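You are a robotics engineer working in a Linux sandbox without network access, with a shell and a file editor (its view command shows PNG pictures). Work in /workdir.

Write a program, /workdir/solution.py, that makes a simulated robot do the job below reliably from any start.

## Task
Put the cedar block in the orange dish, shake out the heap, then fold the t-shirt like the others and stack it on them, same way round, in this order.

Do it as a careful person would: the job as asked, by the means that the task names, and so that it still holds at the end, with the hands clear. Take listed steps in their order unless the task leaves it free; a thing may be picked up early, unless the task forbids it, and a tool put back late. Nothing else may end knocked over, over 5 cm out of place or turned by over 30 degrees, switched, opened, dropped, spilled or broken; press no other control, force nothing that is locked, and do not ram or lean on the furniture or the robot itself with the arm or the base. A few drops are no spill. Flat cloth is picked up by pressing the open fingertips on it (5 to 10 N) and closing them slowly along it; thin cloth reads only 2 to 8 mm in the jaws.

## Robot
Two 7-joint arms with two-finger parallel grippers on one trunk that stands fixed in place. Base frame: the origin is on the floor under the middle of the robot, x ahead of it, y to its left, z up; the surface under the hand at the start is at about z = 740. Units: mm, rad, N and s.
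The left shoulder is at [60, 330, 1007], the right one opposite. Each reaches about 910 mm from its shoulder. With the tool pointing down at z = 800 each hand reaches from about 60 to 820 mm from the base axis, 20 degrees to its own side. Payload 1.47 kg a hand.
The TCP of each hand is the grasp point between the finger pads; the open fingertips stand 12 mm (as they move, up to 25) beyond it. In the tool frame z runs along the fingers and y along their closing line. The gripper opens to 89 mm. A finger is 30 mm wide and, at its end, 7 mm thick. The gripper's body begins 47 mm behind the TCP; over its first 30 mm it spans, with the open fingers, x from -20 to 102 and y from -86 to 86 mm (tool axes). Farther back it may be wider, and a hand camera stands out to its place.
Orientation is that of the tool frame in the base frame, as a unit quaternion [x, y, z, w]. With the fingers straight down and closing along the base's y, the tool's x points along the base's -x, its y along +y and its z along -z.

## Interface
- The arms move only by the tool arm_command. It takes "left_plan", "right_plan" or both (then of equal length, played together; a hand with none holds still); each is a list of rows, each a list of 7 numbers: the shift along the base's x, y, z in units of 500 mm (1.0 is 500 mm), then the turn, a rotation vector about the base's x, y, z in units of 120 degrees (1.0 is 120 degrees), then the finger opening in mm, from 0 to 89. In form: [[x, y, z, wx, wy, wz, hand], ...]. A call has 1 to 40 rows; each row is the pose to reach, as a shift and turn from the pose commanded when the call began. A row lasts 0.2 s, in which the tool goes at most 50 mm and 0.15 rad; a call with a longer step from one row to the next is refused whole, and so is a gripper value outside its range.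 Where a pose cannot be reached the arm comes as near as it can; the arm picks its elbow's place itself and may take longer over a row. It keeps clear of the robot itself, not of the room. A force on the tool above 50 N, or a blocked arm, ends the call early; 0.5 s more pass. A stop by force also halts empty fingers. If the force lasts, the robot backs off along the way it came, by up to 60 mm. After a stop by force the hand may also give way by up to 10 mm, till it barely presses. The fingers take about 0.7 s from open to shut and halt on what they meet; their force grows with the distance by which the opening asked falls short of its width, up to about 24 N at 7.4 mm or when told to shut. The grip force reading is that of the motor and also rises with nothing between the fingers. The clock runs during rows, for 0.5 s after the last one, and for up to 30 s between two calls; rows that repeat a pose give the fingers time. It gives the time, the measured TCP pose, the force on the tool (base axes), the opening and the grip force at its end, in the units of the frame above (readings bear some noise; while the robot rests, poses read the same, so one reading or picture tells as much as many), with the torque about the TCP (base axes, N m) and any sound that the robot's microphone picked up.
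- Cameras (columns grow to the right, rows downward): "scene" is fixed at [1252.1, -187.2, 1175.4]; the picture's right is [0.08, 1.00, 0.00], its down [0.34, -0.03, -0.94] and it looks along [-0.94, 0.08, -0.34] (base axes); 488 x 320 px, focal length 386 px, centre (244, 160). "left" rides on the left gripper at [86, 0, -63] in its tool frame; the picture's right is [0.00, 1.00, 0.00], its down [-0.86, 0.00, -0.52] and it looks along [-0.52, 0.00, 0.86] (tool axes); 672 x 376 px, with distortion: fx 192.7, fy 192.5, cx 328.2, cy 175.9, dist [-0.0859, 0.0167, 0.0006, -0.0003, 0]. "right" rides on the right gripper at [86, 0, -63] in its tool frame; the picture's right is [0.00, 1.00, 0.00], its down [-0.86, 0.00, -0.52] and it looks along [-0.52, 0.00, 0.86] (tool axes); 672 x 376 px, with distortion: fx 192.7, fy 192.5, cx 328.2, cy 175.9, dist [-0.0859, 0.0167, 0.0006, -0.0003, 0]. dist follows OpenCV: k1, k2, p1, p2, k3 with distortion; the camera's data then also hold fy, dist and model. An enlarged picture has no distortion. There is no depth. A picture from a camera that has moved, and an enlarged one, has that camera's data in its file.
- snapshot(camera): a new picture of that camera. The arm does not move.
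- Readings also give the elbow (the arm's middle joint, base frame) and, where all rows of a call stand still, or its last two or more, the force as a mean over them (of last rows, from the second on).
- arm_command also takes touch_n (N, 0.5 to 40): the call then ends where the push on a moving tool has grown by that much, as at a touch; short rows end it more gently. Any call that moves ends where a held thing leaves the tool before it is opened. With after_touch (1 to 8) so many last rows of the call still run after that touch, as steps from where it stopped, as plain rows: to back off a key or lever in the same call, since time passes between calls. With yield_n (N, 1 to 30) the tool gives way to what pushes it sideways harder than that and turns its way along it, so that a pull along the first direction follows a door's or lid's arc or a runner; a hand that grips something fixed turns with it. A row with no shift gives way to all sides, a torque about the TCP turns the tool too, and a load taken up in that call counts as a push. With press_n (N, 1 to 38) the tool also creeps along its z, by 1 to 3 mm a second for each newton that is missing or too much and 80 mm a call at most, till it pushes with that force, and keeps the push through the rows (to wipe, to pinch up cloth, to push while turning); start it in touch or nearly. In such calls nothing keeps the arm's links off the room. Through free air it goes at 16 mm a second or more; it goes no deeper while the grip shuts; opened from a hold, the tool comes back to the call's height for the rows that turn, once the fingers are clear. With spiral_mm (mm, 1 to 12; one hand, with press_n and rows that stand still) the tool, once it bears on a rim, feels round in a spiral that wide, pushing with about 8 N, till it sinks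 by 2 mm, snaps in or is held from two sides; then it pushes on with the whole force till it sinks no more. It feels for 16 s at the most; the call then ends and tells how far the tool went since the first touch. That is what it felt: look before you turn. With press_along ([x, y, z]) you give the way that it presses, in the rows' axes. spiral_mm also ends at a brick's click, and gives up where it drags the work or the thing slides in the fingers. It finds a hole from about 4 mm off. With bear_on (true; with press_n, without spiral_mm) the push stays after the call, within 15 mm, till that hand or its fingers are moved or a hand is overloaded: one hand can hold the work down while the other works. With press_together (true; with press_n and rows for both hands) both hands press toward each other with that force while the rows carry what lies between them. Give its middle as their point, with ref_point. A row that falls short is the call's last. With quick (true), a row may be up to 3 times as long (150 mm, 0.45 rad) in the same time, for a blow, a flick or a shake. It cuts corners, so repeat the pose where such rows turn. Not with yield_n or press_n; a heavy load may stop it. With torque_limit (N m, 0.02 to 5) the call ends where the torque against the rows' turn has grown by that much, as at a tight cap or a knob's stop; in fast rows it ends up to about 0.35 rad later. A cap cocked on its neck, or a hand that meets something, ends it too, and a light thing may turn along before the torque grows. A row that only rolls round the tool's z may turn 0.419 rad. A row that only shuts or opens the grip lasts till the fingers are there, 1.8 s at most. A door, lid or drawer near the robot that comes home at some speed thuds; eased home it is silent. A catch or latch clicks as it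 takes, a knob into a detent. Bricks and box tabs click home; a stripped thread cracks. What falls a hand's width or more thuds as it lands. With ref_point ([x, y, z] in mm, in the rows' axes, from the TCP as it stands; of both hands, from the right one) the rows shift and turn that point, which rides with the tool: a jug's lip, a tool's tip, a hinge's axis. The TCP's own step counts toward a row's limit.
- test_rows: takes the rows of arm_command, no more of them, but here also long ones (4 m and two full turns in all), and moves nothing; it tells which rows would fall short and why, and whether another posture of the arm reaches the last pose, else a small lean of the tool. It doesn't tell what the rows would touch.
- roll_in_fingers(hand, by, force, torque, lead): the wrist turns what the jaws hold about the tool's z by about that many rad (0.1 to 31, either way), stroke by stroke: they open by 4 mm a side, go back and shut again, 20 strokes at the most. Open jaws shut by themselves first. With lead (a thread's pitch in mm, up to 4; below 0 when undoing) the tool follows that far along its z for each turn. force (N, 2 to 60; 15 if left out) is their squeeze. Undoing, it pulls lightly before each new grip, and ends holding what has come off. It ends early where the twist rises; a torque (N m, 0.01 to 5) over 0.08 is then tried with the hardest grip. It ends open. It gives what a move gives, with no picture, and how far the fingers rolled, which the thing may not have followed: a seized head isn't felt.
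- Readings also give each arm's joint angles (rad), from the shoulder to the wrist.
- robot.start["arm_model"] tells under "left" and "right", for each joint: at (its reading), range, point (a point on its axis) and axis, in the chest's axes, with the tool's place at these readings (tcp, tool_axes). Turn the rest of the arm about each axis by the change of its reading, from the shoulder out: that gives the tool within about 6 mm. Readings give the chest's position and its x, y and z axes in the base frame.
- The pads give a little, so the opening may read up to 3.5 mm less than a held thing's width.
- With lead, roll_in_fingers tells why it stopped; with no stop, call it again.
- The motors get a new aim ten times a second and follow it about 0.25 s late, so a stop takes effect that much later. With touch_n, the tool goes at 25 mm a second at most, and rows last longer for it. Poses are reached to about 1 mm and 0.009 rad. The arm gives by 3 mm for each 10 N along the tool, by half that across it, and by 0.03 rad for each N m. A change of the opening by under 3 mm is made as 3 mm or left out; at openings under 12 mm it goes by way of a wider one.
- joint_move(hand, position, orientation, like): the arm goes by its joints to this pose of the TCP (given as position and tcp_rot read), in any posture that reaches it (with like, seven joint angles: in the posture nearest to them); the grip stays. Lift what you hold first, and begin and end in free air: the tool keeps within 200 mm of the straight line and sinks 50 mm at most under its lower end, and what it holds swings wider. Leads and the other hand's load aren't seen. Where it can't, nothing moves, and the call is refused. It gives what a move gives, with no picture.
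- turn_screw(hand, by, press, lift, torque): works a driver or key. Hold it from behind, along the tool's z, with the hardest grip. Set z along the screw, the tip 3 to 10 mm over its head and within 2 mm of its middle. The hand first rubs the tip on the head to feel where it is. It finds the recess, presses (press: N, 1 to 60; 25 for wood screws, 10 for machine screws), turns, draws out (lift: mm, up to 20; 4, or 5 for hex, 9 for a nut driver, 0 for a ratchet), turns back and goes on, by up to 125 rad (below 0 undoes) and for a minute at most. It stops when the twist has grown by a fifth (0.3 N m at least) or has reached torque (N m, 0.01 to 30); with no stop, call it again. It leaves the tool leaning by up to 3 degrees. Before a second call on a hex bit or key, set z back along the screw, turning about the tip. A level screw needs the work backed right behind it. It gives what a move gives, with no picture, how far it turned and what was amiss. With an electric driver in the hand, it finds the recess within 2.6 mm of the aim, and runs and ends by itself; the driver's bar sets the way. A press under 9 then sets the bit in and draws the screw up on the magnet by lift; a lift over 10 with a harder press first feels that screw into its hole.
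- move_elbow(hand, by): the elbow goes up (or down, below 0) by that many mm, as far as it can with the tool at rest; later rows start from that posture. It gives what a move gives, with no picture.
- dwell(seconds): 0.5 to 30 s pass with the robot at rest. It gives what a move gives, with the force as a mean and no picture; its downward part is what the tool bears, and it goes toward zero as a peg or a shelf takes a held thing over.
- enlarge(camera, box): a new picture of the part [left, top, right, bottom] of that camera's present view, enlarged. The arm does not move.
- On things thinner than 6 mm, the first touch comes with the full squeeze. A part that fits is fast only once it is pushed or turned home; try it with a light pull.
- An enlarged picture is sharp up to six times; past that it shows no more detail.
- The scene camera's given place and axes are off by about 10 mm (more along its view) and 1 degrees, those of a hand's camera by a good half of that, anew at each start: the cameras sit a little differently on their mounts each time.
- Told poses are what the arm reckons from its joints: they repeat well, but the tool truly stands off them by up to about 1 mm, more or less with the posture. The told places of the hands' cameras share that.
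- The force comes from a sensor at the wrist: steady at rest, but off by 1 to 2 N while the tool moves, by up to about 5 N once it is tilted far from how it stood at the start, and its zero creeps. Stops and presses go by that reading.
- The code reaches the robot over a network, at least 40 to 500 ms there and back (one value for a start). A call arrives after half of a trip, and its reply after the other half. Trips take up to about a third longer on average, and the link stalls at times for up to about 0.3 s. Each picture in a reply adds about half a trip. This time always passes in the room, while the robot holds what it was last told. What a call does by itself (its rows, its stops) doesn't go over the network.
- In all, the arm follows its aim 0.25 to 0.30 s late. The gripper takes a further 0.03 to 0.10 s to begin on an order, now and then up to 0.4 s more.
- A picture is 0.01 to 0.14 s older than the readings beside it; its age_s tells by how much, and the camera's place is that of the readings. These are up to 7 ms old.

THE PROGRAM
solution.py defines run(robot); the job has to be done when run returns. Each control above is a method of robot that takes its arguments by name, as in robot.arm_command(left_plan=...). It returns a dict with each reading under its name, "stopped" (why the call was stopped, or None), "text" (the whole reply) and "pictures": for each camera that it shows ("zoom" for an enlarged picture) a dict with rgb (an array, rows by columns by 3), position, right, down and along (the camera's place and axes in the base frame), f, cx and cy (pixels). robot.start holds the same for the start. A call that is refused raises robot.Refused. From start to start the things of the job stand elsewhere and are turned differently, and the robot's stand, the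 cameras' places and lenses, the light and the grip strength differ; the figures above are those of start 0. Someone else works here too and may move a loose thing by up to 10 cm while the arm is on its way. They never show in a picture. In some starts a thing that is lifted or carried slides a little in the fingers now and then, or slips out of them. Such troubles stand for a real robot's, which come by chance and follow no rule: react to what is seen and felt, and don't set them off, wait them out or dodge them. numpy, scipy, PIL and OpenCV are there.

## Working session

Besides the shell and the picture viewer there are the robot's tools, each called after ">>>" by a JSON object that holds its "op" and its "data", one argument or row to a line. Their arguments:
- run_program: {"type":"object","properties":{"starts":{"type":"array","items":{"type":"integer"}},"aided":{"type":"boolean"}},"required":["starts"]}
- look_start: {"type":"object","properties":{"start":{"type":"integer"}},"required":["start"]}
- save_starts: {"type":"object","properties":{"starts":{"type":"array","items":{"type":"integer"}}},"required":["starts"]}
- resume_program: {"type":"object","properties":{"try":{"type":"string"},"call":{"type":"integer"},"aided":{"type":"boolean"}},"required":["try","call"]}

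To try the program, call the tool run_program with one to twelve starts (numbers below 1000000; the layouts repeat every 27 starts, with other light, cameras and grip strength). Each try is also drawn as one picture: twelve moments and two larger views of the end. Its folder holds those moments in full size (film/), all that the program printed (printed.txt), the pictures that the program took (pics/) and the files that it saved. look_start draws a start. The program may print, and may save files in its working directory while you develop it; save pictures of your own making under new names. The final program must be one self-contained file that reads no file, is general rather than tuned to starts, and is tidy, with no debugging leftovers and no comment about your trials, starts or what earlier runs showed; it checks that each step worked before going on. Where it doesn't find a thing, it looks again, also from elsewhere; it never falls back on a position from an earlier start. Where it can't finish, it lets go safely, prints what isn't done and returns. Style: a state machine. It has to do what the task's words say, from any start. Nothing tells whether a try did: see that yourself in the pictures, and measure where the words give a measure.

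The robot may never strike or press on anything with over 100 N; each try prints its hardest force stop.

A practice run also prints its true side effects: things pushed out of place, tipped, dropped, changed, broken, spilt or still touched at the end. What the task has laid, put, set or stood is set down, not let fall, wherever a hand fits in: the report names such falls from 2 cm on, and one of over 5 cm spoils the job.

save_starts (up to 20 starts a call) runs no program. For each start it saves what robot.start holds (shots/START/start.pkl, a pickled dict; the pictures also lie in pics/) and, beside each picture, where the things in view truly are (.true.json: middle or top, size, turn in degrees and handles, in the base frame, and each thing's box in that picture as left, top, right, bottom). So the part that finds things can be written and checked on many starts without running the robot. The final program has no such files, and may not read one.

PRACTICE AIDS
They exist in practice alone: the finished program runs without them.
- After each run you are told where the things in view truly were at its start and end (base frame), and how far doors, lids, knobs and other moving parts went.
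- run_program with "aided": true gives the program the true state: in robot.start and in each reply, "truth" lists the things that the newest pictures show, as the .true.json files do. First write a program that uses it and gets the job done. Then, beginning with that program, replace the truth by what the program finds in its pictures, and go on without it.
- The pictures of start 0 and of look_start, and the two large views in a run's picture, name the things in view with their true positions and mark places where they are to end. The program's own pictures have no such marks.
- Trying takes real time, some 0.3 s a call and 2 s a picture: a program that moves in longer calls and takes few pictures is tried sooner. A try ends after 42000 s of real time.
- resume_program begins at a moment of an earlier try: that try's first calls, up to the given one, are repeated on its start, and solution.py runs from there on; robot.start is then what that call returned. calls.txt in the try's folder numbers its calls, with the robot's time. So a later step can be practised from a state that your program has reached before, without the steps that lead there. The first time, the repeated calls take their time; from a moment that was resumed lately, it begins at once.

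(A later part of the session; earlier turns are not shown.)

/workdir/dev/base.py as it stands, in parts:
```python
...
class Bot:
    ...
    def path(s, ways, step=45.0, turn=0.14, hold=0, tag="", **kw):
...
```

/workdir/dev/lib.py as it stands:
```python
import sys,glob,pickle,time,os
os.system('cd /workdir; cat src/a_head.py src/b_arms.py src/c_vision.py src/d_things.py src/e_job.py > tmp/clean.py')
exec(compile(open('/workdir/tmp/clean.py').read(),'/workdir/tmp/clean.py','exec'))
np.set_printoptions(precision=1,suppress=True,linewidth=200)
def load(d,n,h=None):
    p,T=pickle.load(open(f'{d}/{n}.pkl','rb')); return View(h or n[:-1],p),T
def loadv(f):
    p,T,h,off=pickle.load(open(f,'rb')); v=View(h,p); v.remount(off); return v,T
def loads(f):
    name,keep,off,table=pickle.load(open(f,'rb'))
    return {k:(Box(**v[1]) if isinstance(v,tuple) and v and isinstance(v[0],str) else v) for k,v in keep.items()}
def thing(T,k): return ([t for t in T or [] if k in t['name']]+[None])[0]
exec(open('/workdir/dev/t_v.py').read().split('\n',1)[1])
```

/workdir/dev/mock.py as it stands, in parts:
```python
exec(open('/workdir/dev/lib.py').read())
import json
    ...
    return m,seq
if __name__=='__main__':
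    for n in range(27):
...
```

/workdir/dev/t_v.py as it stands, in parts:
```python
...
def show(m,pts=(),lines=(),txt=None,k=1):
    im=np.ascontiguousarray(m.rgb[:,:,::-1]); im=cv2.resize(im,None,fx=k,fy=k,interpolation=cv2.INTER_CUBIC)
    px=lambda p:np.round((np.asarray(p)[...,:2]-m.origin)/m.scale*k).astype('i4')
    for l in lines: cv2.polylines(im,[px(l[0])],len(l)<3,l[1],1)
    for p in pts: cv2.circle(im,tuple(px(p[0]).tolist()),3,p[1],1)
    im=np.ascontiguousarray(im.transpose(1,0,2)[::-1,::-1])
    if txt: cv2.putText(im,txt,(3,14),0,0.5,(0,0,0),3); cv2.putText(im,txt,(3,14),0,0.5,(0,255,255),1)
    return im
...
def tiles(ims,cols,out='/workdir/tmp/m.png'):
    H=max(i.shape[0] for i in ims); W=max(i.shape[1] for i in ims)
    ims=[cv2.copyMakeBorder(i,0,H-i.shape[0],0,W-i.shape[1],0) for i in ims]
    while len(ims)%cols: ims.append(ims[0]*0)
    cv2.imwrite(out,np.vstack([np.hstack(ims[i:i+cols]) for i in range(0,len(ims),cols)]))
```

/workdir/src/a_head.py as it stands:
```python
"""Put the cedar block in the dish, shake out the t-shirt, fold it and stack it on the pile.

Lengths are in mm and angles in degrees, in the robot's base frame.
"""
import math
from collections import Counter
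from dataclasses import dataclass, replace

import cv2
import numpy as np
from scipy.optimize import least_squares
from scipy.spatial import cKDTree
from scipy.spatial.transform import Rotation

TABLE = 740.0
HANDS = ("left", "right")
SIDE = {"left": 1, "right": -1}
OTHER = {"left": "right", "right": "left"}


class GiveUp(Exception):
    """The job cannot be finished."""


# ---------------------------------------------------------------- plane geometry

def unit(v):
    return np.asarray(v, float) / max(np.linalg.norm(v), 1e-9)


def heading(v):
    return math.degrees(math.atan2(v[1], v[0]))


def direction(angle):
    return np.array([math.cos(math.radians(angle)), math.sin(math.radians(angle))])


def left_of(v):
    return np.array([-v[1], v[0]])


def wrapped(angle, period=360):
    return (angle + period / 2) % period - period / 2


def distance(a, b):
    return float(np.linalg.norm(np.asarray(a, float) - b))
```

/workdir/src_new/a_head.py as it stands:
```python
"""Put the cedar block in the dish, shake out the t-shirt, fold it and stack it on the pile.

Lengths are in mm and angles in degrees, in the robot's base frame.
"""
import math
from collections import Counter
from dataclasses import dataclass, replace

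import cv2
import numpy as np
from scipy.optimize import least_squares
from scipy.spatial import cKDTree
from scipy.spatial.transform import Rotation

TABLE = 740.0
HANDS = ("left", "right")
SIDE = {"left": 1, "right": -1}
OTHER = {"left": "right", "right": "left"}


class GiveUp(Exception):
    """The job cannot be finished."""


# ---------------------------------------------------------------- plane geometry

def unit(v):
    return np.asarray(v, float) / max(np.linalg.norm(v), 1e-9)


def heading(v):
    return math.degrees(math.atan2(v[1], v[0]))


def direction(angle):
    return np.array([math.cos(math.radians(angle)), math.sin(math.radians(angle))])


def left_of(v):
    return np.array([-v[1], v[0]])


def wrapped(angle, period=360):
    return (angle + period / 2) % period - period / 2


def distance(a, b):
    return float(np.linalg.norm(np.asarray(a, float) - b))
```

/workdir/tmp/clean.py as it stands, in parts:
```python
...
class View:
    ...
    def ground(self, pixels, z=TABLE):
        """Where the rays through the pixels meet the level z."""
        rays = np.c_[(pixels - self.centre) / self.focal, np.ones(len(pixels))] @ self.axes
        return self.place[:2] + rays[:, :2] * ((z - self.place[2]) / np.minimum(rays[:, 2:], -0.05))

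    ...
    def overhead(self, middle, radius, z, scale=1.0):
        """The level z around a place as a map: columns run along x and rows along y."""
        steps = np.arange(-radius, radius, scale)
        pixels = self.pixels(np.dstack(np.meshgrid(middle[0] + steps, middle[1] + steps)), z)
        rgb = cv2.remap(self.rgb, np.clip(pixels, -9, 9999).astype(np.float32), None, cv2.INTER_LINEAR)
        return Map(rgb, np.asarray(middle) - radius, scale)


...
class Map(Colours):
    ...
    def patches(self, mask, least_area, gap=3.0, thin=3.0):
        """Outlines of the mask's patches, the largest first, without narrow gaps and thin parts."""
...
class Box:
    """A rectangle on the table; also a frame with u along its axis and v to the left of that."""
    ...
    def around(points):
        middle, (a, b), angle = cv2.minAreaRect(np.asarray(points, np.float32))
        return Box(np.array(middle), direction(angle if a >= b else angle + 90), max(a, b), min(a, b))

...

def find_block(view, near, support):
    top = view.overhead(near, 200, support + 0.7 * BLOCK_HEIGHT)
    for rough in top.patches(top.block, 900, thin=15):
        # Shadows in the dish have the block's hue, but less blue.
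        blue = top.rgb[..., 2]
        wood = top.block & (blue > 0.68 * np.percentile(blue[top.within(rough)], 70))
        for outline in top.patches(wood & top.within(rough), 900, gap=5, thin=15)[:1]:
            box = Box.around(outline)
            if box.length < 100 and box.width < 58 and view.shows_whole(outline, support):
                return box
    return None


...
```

>>> {"op": "run_program", "data": {
  "starts": [27,30,31,36,38,40,41,42,47,49,51,53],
  "aided": true
}}

```text
start 27: the program ran to its end; ended at 277 s after 130 calls; force stops 0; side effects: daisy tee is still touched; picture: runs/018_start27/film.png
truly, at the start (base frame, mm): cedar block middle [355.0, -492.0, 796.0], turned 170.0 degrees; orange dish top [574.0, -469.0, 743.0], turned -89.0 degrees; pink daisy t-shirt middle [627.0, 205.0, 772.0], its own corners (two of the hem, then the upper outer ends) [[632.0, 125.0, 741.0], [623.0, 198.0, 741.0], [725.0, 255.0, 741.0], [551.0, 149.0, 741.0]], the middle of its top edge [648.0, 289.0, 745.0], 21% lying open; folded teal t-shirt middle [354.0, -491.0, 776.0], turned -98.0 degrees; folded yellow t-shirt middle [352.0, -493.0, 755.0], turned -101.0 degrees; shirt tray middle [351.0, -487.0, 744.0], turned -100.0 degrees
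truly, at the end (base frame, mm): cedar block middle [573.0, -472.0, 754.0], turned 91.0 degrees; orange dish top [574.0, -469.0, 743.0], turned -89.0 degrees; pink daisy t-shirt middle [335.0, 16.0, 746.0], its own corners (two of the hem, then the upper outer ends) [[232.0, -231.0, 764.0], [457.0, -53.0, 753.0], [260.0, 225.0, 741.0], [520.0, -66.0, 748.0]], the middle of its top edge [403.0, 170.0, 743.0], 58% lying open; folded yellow t-shirt middle [352.0, -493.0, 755.0], turned -101.0 degrees; shirt tray middle [351.0, -487.0, 744.0], turned -100.0 degrees; folded teal t-shirt middle [354.0, -490.0, 776.0], turned -98.0 degrees; orange dish middle [574.0, -469.0, 748.0], turned -89.0 degrees
Not done: folding the t-shirt, stacking the t-shirt (judge shirt failed too often)

start 30: the program ran to its end; ended at 331 s after 158 calls; force stops 0; side effects: none; picture: runs/018_start30/film.png
truly, at the start (base frame, mm): cedar block middle [334.0, -359.0, 796.0], turned 180.0 degrees; orange dish top [564.0, -398.0, 743.0], turned -105.0 degrees; pink daisy t-shirt middle [531.0, 282.0, 772.0], its own corners (two of the hem, then the upper outer ends) [[540.0, 203.0, 741.0], [527.0, 275.0, 741.0], [626.0, 338.0, 741.0], [457.0, 223.0, 741.0]], the middle of its top edge [548.0, 367.0, 745.0], 20% lying open; folded teal t-shirt middle [333.0, -358.0, 776.0], turned -89.0 degrees; folded yellow t-shirt middle [332.0, -355.0, 755.0], turned -91.0 degrees; shirt tray middle [330.0, -355.0, 744.0], turned -90.0 degrees; orange dish middle [564.0, -398.0, 748.0], turned -105.0 degrees
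truly, at the end (base frame, mm): cedar block middle [568.0, -399.0, 754.0], turned -104.0 degrees; orange dish top [564.0, -398.0, 743.0], turned -105.0 degrees; pink daisy t-shirt middle [484.0, 23.0, 751.0], its own corners (two of the hem, then the upper outer ends) [[285.0, -93.0, 751.0], [359.0, 198.0, 749.0], [581.0, 12.0, 779.0], [596.0, 17.0, 747.0]], the middle of its top edge [662.0, 20.0, 742.0], 50% lying open; folded teal t-shirt middle [333.0, -358.0, 776.0], turned -89.0 degrees; folded yellow t-shirt middle [332.0, -355.0, 755.0], turned -91.0 degrees; shirt tray middle [330.0, -355.0, 744.0], turned -90.0 degrees
Not done: folding the t-shirt, stacking the t-shirt (the shirt was not found)

start 31: the program ran to its end; ended at 291 s after 137 calls; force stops 0; side effects: none; picture: runs/018_start31/film.png
truly, at the start (base frame, mm): cedar block middle [500.0, -335.0, 796.0], turned 178.0 degrees; orange dish top [710.0, -321.0, 743.0], turned -90.0 degrees; pink daisy t-shirt middle [784.0, 302.0, 772.0], its own corners (two of the hem, then the upper outer ends) [[807.0, 226.0, 741.0], [782.0, 295.0, 741.0], [869.0, 374.0, 741.0], [722.0, 231.0, 741.0]], the middle of its top edge [787.0, 389.0, 745.0], 20% lying open; folded teal t-shirt middle [499.0, -334.0, 776.0], turned -91.0 degrees; folded yellow t-shirt middle [497.0, -332.0, 755.0], turned -94.0 degrees; shirt tray middle [496.0, -331.0, 744.0], turned -92.0 degrees; orange dish middle [710.0, -321.0, 748.0], turned -90.0 degrees
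truly, at the end (base frame, mm): cedar block middle [709.0, -323.0, 754.0], turned -90.0 degrees; orange dish top [710.0, -321.0, 743.0], turned -90.0 degrees; pink daisy t-shirt middle [502.0, -336.0, 805.0], its own corners (two of the hem, then the upper outer ends) [[563.0, -259.0, 788.0], [555.0, -440.0, 776.0], [495.0, -336.0, 800.0], [555.0, -364.0, 790.0]], the middle of its top edge [596.0, -380.0, 806.0], 27% lying open

start 36: the program ran to its end; ended at 343 s after 153 calls; force stops 0; side effects: none; picture: runs/018_start36/film.png
truly, at the start (base frame, mm): cedar block middle [505.0, -380.0, 796.0], turned -168.0 degrees; orange dish top [723.0, -398.0, 743.0], turned -89.0 degrees; pink daisy t-shirt middle [809.0, 280.0, 772.0], its own corners (two of the hem, then the upper outer ends) [[840.0, 207.0, 741.0], [808.0, 272.0, 741.0], [886.0, 359.0, 741.0], [755.0, 202.0, 741.0]], the middle of its top edge [803.0, 366.0, 745.0], 20% lying open; folded teal t-shirt middle [504.0, -380.0, 776.0], turned -77.0 degrees; folded yellow t-shirt middle [503.0, -370.0, 755.0], turned -80.0 degrees; shirt tray middle [500.0, -377.0, 744.0], turned -78.0 degrees
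truly, at the end (base frame, mm): cedar block middle [725.0, -399.0, 754.0], turned 91.0 degrees; orange dish top [723.0, -398.0, 743.0], turned -89.0 degrees; pink daisy t-shirt middle [494.0, -384.0, 804.0], its own corners (two of the hem, then the upper outer ends) [[536.0, -340.0, 789.0], [557.0, -434.0, 801.0], [538.0, -342.0, 791.0], [543.0, -386.0, 795.0]], the middle of its top edge [605.0, -361.0, 788.0], 27% lying open

start 38: the program ran to its end; ended at 327 s after 156 calls; force stops 0; side effects: none; picture: runs/018_start38/film.png
truly, at the start (base frame, mm): cedar block middle [451.0, -280.0, 796.0], turned 171.0 degrees; orange dish top [669.0, -304.0, 743.0], turned -91.0 degrees; pink daisy t-shirt middle [741.0, 353.0, 772.0], its own corners (two of the hem, then the upper outer ends) [[727.0, 275.0, 741.0], [736.0, 347.0, 741.0], [848.0, 379.0, 741.0], [653.0, 317.0, 741.0]], the middle of its top edge [782.0, 429.0, 745.0], 21% lying open; folded teal t-shirt middle [450.0, -278.0, 776.0], turned -97.0 degrees; folded yellow t-shirt middle [448.0, -281.0, 755.0], turned -100.0 degrees; shirt tray middle [448.0, -275.0, 744.0], turned -99.0 degrees; orange dish middle [669.0, -304.0, 748.0], turned -91.0 degrees
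truly, at the end (base frame, mm): cedar block middle [667.0, -309.0, 754.0], turned -90.0 degrees; orange dish top [669.0, -304.0, 743.0], turned -91.0 degrees; pink daisy t-shirt middle [546.0, 104.0, 750.0], its own corners (two of the hem, then the upper outer ends) [[409.0, -29.0, 754.0], [338.0, 208.0, 753.0], [637.0, 49.0, 778.0], [671.0, 63.0, 757.0]], the middle of its top edge [718.0, 73.0, 742.0], 51% lying open
Not done: folding the t-shirt, stacking the t-shirt (fold in half failed too often)

start 40: the program ran to its end; ended at 289 s after 150 calls; force stops 0; side effects: none; picture: runs/018_start40/film.png
truly, at the start (base frame, mm): cedar block middle [363.0, -434.0, 796.0], turned -175.0 degrees; orange dish top [567.0, -404.0, 743.0], turned -87.0 degrees; pink daisy t-shirt middle [567.0, 263.0, 772.0], its own corners (two of the hem, then the upper outer ends) [[588.0, 186.0, 741.0], [565.0, 255.0, 741.0], [653.0, 332.0, 741.0], [504.0, 193.0, 741.0]], the middle of its top edge [572.0, 349.0, 745.0], 20% lying open; folded teal t-shirt middle [362.0, -433.0, 776.0], turned -83.0 degrees; folded yellow t-shirt middle [362.0, -426.0, 755.0], turned -86.0 degrees; shirt tray middle [359.0, -431.0, 744.0], turned -85.0 degrees; orange dish middle [567.0, -404.0, 748.0], turned -87.0 degrees
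truly, at the end (base frame, mm): cedar block middle [568.0, -406.0, 754.0], turned 92.0 degrees; orange dish top [567.0, -404.0, 743.0], turned -87.0 degrees; pink daisy t-shirt middle [487.0, -12.0, 751.0], its own corners (two of the hem, then the upper outer ends) [[347.0, -119.0, 753.0], [331.0, 160.0, 749.0], [592.0, -54.0, 776.0], [599.0, -92.0, 763.0]], the middle of its top edge [654.0, -54.0, 742.0], 49% lying open
Not done: folding the t-shirt, stacking the t-shirt (fold in half failed too often)

start 41: the program ran to its end; ended at 267 s after 120 calls; force stops 0; side effects: none; picture: runs/018_start41/film.png
truly, at the start (base frame, mm): cedar block middle [501.0, -235.0, 796.0], turned -171.0 degrees; orange dish top [718.0, -229.0, 743.0], turned -88.0 degrees; pink daisy t-shirt middle [790.0, 447.0, 772.0], its own corners (two of the hem, then the upper outer ends) [[801.0, 368.0, 741.0], [787.0, 440.0, 741.0], [884.0, 504.0, 741.0], [717.0, 386.0, 741.0]], the middle of its top edge [805.0, 532.0, 745.0], 20% lying open; folded teal t-shirt middle [500.0, -234.0, 776.0], turned -80.0 degrees; folded yellow t-shirt middle [499.0, -224.0, 755.0], turned -83.0 degrees; shirt tray middle [497.0, -231.0, 744.0], turned -81.0 degrees; orange dish middle [718.0, -229.0, 748.0], turned -88.0 degrees
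truly, at the end (base frame, mm): cedar block middle [727.0, -226.0, 754.0], turned -88.0 degrees; orange dish top [718.0, -229.0, 743.0], turned -88.0 degrees; pink daisy t-shirt middle [623.0, 203.0, 745.0], its own corners (two of the hem, then the upper outer ends) [[830.0, 19.0, 745.0], [852.0, 332.0, 744.0], [563.0, 370.0, 741.0], [529.0, 24.0, 752.0]], the middle of its top edge [423.0, 229.0, 742.0], 94% lying open; folded teal t-shirt middle [474.0, -216.0, 776.0], turned -76.0 degrees; folded yellow t-shirt middle [472.0, -215.0, 755.0], turned -77.0 degrees; shirt tray middle [485.0, -227.0, 744.0], turned -80.0 degrees
Not done: shaking out the heap, folding the t-shirt, stacking the t-shirt (judge shirt failed too often)

start 42: the program ran to its end; ended at 297 s after 132 calls; force stops 0; side effects: none; picture: runs/018_start42/film.png
truly, at the start (base frame, mm): cedar block middle [400.0, -684.0, 796.0], turned -174.0 degrees; orange dish top [609.0, -653.0, 743.0], turned -93.0 degrees; pink daisy t-shirt middle [679.0, 7.0, 772.0], its own corners (two of the hem, then the upper outer ends) [[680.0, -72.0, 741.0], [675.0, 0.0, 741.0], [779.0, 52.0, 741.0], [600.0, -45.0, 741.0]], the middle of its top edge [705.0, 90.0, 745.0], 20% lying open; folded teal t-shirt middle [399.0, -683.0, 776.0], turned -83.0 degrees; folded yellow t-shirt middle [399.0, -676.0, 755.0], turned -86.0 degrees; shirt tray middle [395.0, -681.0, 744.0], turned -84.0 degrees
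truly, at the end (base frame, mm): cedar block middle [609.0, -655.0, 754.0], turned 87.0 degrees; orange dish top [609.0, -653.0, 743.0], turned -93.0 degrees; pink daisy t-shirt middle [350.0, -119.0, 746.0], its own corners (two of the hem, then the upper outer ends) [[429.0, -77.0, 742.0], [242.0, 136.0, 742.0], [541.0, 12.0, 749.0], [258.0, -370.0, 753.0]], the middle of its top edge [462.0, -240.0, 742.0], 62% lying open; folded yellow t-shirt middle [399.0, -676.0, 755.0], turned -86.0 degrees; folded teal t-shirt middle [399.0, -683.0, 776.0], turned -83.0 degrees; shirt tray middle [395.0, -681.0, 744.0], turned -84.0 degrees
Not done: folding the t-shirt, stacking the t-shirt (judge shirt failed too often)

start 47: the program ran to its end; ended at 313 s after 146 calls; force stops 0; side effects: none; picture: runs/018_start47/film.png
truly, at the start (base frame, mm): cedar block middle [471.0, -371.0, 796.0], turned -179.0 degrees; orange dish top [665.0, -330.0, 743.0], turned -90.0 degrees; pink daisy t-shirt middle [637.0, 335.0, 772.0], its own corners (two of the hem, then the upper outer ends) [[641.0, 256.0, 741.0], [633.0, 328.0, 741.0], [735.0, 384.0, 741.0], [560.0, 280.0, 741.0]], the middle of its top edge [659.0, 419.0, 745.0], 21% lying open; folded teal t-shirt middle [470.0, -370.0, 776.0], turned -87.0 degrees; folded yellow t-shirt middle [469.0, -365.0, 755.0], turned -90.0 degrees; shirt tray middle [467.0, -367.0, 744.0], turned -89.0 degrees
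truly, at the end (base frame, mm): cedar block middle [663.0, -335.0, 754.0], turned 90.0 degrees; orange dish top [665.0, -330.0, 743.0], turned -90.0 degrees; pink daisy t-shirt middle [549.0, 6.0, 751.0], its own corners (two of the hem, then the upper outer ends) [[431.0, -126.0, 755.0], [369.0, 154.0, 751.0], [655.0, -33.0, 782.0], [641.0, -58.0, 770.0]], the middle of its top edge [714.0, -35.0, 742.0], 50% lying open; folded teal t-shirt middle [470.0, -370.0, 776.0], turned -87.0 degrees
Not done: folding the t-shirt, stacking the t-shirt (fold in half failed too often)

start 49: the program ran to its end; ended at 313 s after 157 calls; force stops 0; side effects: none; picture: runs/018_start49/film.png
truly, at the start (base frame, mm): cedar block middle [336.0, -17.0, 796.0], turned 179.0 degrees; orange dish top [554.0, 0.0, 743.0], turned -81.0 degrees; pink daisy t-shirt middle [617.0, 714.0, 772.0], its own corners (two of the hem, then the upper outer ends) [[618.0, 635.0, 741.0], [613.0, 708.0, 741.0], [718.0, 758.0, 741.0], [537.0, 663.0, 741.0]], the middle of its top edge [644.0, 797.0, 745.0], 21% lying open; folded teal t-shirt middle [335.0, -16.0, 776.0], turned -90.0 degrees; folded yellow t-shirt middle [333.0, -13.0, 755.0], turned -92.0 degrees; shirt tray middle [332.0, -13.0, 744.0], turned -91.0 degrees; orange dish middle [554.0, 0.0, 748.0], turned -81.0 degrees
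truly, at the end (base frame, mm): cedar block middle [554.0, 2.0, 754.0], turned 100.0 degrees; orange dish top [554.0, 0.0, 743.0], turned -81.0 degrees; pink daisy t-shirt middle [490.0, 379.0, 750.0], its own corners (two of the hem, then the upper outer ends) [[308.0, 252.0, 753.0], [292.0, 478.0, 756.0], [582.0, 372.0, 766.0], [615.0, 414.0, 761.0]], the middle of its top edge [676.0, 385.0, 743.0], 48% lying open; folded teal t-shirt middle [335.0, -16.0, 776.0], turned -90.0 degrees; folded yellow t-shirt middle [333.0, -13.0, 755.0], turned -92.0 degrees; shirt tray middle [332.0, -13.0, 744.0], turned -91.0 degrees
Not done: folding the t-shirt, stacking the t-shirt (fold in half failed too often)

start 51: the program ran to its end; ended at 359 s after 172 calls; force stops 1, the hardest at 58 N; side effects: none; picture: runs/018_start51/film.png
truly, at the start (base frame, mm): cedar block middle [442.0, -739.0, 796.0], turned 176.0 degrees; orange dish top [664.0, -684.0, 743.0], turned -83.0 degrees; pink daisy t-shirt middle [713.0, -45.0, 772.0], its own corners (two of the hem, then the upper outer ends) [[705.0, -123.0, 741.0], [709.0, -51.0, 741.0], [818.0, -11.0, 741.0], [629.0, -87.0, 741.0]], the middle of its top edge [749.0, 35.0, 745.0], 21% lying open; folded teal t-shirt middle [441.0, -738.0, 776.0], turned -93.0 degrees; folded yellow t-shirt middle [439.0, -737.0, 755.0], turned -95.0 degrees; shirt tray middle [438.0, -734.0, 744.0], turned -94.0 degrees
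truly, at the end (base frame, mm): cedar block middle [665.0, -686.0, 754.0], turned 97.0 degrees; orange dish top [664.0, -684.0, 743.0], turned -83.0 degrees; pink daisy t-shirt middle [586.0, -700.0, 789.0], its own corners (two of the hem, then the upper outer ends) [[510.0, -664.0, 788.0], [518.0, -745.0, 788.0], [575.0, -723.0, 750.0], [570.0, -671.0, 755.0]], the middle of its top edge [588.0, -708.0, 741.0], 18% lying open; folded teal t-shirt middle [441.0, -738.0, 776.0], turned -93.0 degrees

start 53: the program ran to its end; ended at 258 s after 114 calls; force stops 0; side effects: none; picture: runs/018_start53/film.png
truly, at the start (base frame, mm): cedar block middle [501.0, -239.0, 796.0], turned -170.0 degrees; orange dish top [722.0, -259.0, 743.0], turned -96.0 degrees; pink daisy t-shirt middle [757.0, 393.0, 772.0], its own corners (two of the hem, then the upper outer ends) [[755.0, 314.0, 741.0], [753.0, 387.0, 741.0], [859.0, 435.0, 741.0], [676.0, 345.0, 741.0]], the middle of its top edge [786.0, 475.0, 745.0], 21% lying open; folded teal t-shirt middle [499.0, -238.0, 776.0], turned -79.0 degrees; folded yellow t-shirt middle [499.0, -229.0, 755.0], turned -81.0 degrees; shirt tray middle [496.0, -236.0, 744.0], turned -80.0 degrees; orange dish middle [722.0, -259.0, 748.0], turned -96.0 degrees
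truly, at the end (base frame, mm): cedar block middle [723.0, -260.0, 754.0], turned -96.0 degrees; orange dish top [722.0, -259.0, 743.0], turned -96.0 degrees; pink daisy t-shirt middle [622.0, 198.0, 744.0], its own corners (two of the hem, then the upper outer ends) [[826.0, 13.0, 743.0], [850.0, 311.0, 744.0], [556.0, 373.0, 741.0], [512.0, 46.0, 746.0]], the middle of its top edge [424.0, 220.0, 742.0], 94% lying open; orange dish middle [722.0, -259.0, 748.0], turned -96.0 degrees; folded teal t-shirt middle [487.0, -211.0, 776.0], turned -80.0 degrees; shirt tray middle [494.0, -236.0, 744.0], turned -80.0 degrees; folded yellow t-shirt middle [482.0, -222.0, 755.0], turned -83.0 degrees
Not done: shaking out the heap, folding the t-shirt, stacking the t-shirt (judge shirt failed too often)
```

```bash
cd /workdir; for s in 27 30 31 36 38 40 41 42 47 49 51 53; do echo "--- $s $(head -1 runs/018_start$s/log.txt) $(grep -o ' R[0-9]*' runs/018_start$s/log.txt | tail -1)"; grep -E "^==" runs/018_start$s/log.txt | tail -n +5 | awk '{printf "%s ", $2}'; echo; done; cat > dev/seq.py <<'EOF'
# usage: seq.py run starts... : overhead shirt views in order
exec(open('/workdir/dev/lib.py').read())
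def shirt_views(d,skip=('survey','find_block')):
    for f in sorted(glob.glob(d+'/v*.pkl'),key=lambda f:int(os.path.basename(f)[1:].split('_')[0])):
        if any(k in f for k in skip): continue
        v,T=loadv(f)
        if v.focal<200: continue
        yield os.path.basename(f)[:-4],v,T
def centre(v):
    top=v.overhead(v.ground(v.centre[None]-(0,60))[0],500,745,5.0); P=top.patches(top.shirt,5000,10,10)
    return Box.around(P[0]).middle if P else None
if __name__=='__main__':
    run=sys.argv[1]; pat=os.environ.get('PAT','').split(','); N=int(os.environ.get('N',6)); sc=float(os.environ.get('SC',2)); R=float(os.environ.get('R',270)); ims=[]
    for s in sys.argv[2:]:
        row=[]
        for n,v,T in shirt_views(f'runs/{run}_start{s}'):
            c=centre(v)
            if c is None or not any(p in n for p in pat): continue
            row.append(show(v.overhead(c,R,745,sc),txt=f'{s} {n}'))
        row=row[int(os.environ.get('SKIP',0)):][:N]
        ims+=row+[np.zeros((10,10,3),'u1')]*(N-len(row))
    tiles(ims,int(os.environ.get('COLS',N)))
EOF
PAT=judge,fold,stack,smooth,check N=7 SC=2.2 python3 dev/seq.py 018 27 30 31 36 38 40
```

```text
--- 27 variant 72 35 False  R4575
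take_heap shake_out judge_shirt lay_flat judge_shirt fold_sides judge_shirt lay_flat judge_shirt fold_sides judge_shirt take_heap shake_out judge_shirt take_heap shake_out 
--- 30 variant 55 35 False  R4498
take_heap shake_out judge_shirt lay_flat judge_shirt lay_flat judge_shirt lay_flat judge_shirt fold_sides fold_in_half fold_in_half fold_in_half 
--- 31 variant 72 62 False  R4795
take_heap take_heap shake_out judge_shirt lay_flat judge_shirt lay_flat judge_shirt fold_sides fold_in_half stack smooth check 
--- 36 variant 85 35 True  R5040
take_heap take_heap shake_out judge_shirt lay_flat judge_shirt lay_flat judge_shirt fold_sides fold_in_half stack smooth check 
--- 38 variant 72 35 False  R3930
take_heap take_heap shake_out judge_shirt lay_flat judge_shirt lay_flat judge_shirt fold_sides fold_in_half fold_in_half fold_in_half fold_in_half fold_in_half fold_in_half 
--- 40 variant 55 35 False  R3471
take_heap shake_out judge_shirt lay_flat judge_shirt lay_flat judge_shirt fold_sides fold_in_half fold_in_half fold_in_half fold_in_half fold_in_half fold_in_half 
--- 41 variant 72 62 False  R3523
take_heap take_heap shake_out judge_shirt lay_flat judge_shirt lay_flat judge_shirt lay_flat judge_shirt lay_flat judge_shirt lay_flat judge_shirt lay_flat 
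--- 42 variant 85 35 True  R4776
take_heap shake_out judge_shirt lay_flat judge_shirt lay_flat judge_shirt fold_sides judge_shirt take_heap shake_out judge_shirt take_heap shake_out judge_shirt take_heap shake_out 
--- 47 variant 72 35 False  R3787
take_heap shake_out judge_shirt lay_flat judge_shirt lay_flat judge_shirt fold_sides fold_in_half fold_in_half fold_in_half fold_in_half fold_in_half fold_in_half 
--- 49 variant 55 35 False  R3766
take_heap take_heap shake_out judge_shirt lay_flat judge_shirt lay_flat judge_shirt fold_sides fold_in_half fold_in_half fold_in_half fold_in_half fold_in_half fold_in_half 
--- 51 variant 72 62 False  R5604
take_heap take_heap shake_out judge_shirt lay_flat judge_shirt lay_flat judge_shirt lay_flat judge_shirt lay_flat judge_shirt fold_sides fold_in_half fold_in_half stack smooth check 
--- 53 variant 85 35 True  R3860
take_heap take_heap shake_out judge_shirt lay_flat judge_shirt lay_flat judge_shirt lay_flat judge_shirt lay_flat judge_shirt lay_flat judge_shirt lay_flat 
```

View /workdir/tmp/m.png

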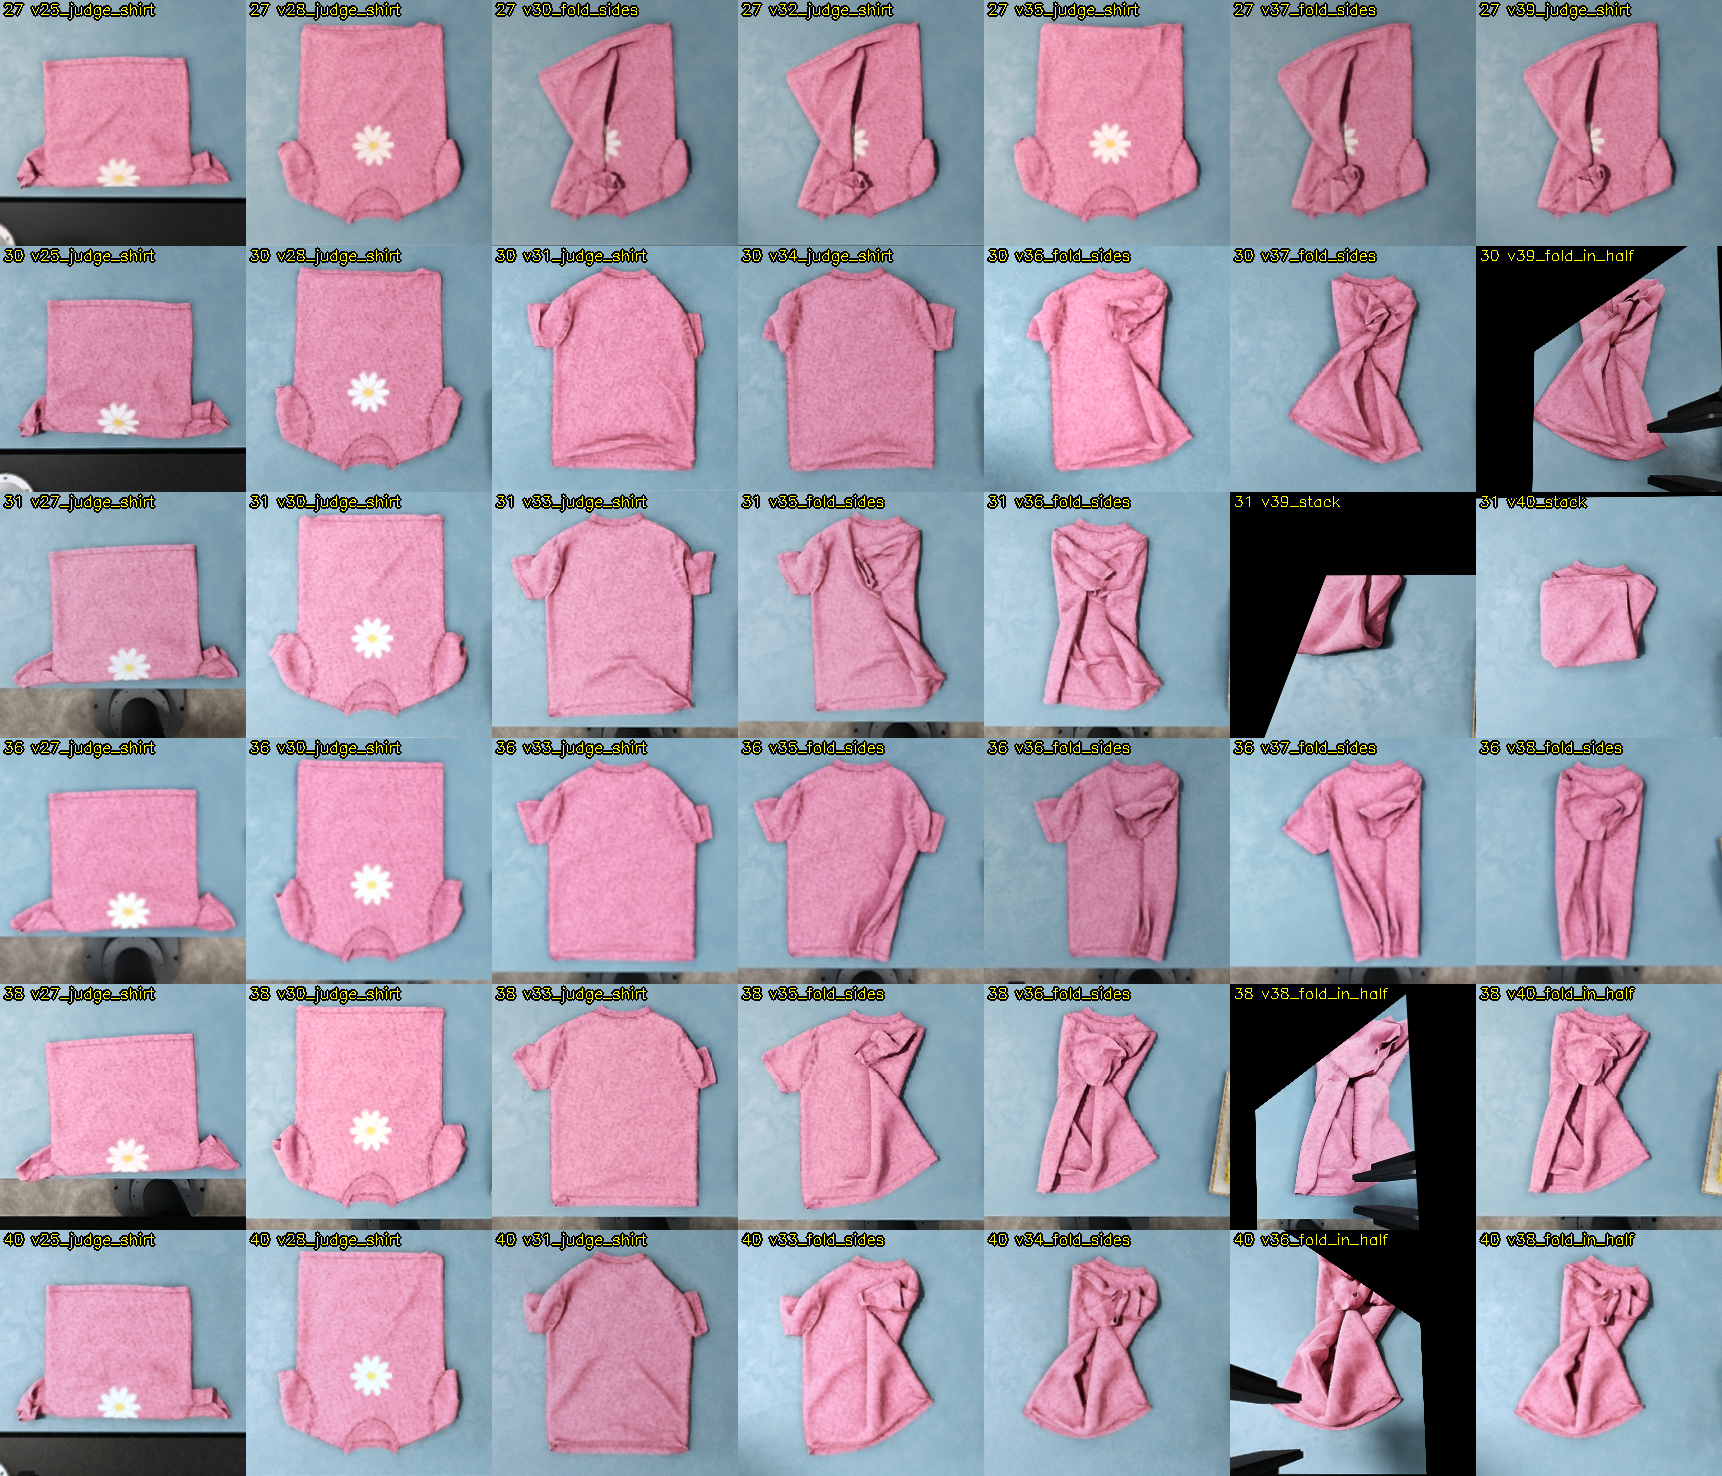

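```bash
cd /workdir && PAT=judge,fold,stack,smooth,check N=7 SC=2.2 python3 dev/seq.py 018 41 42 47 49 51 53
```

```text
(no output)
```

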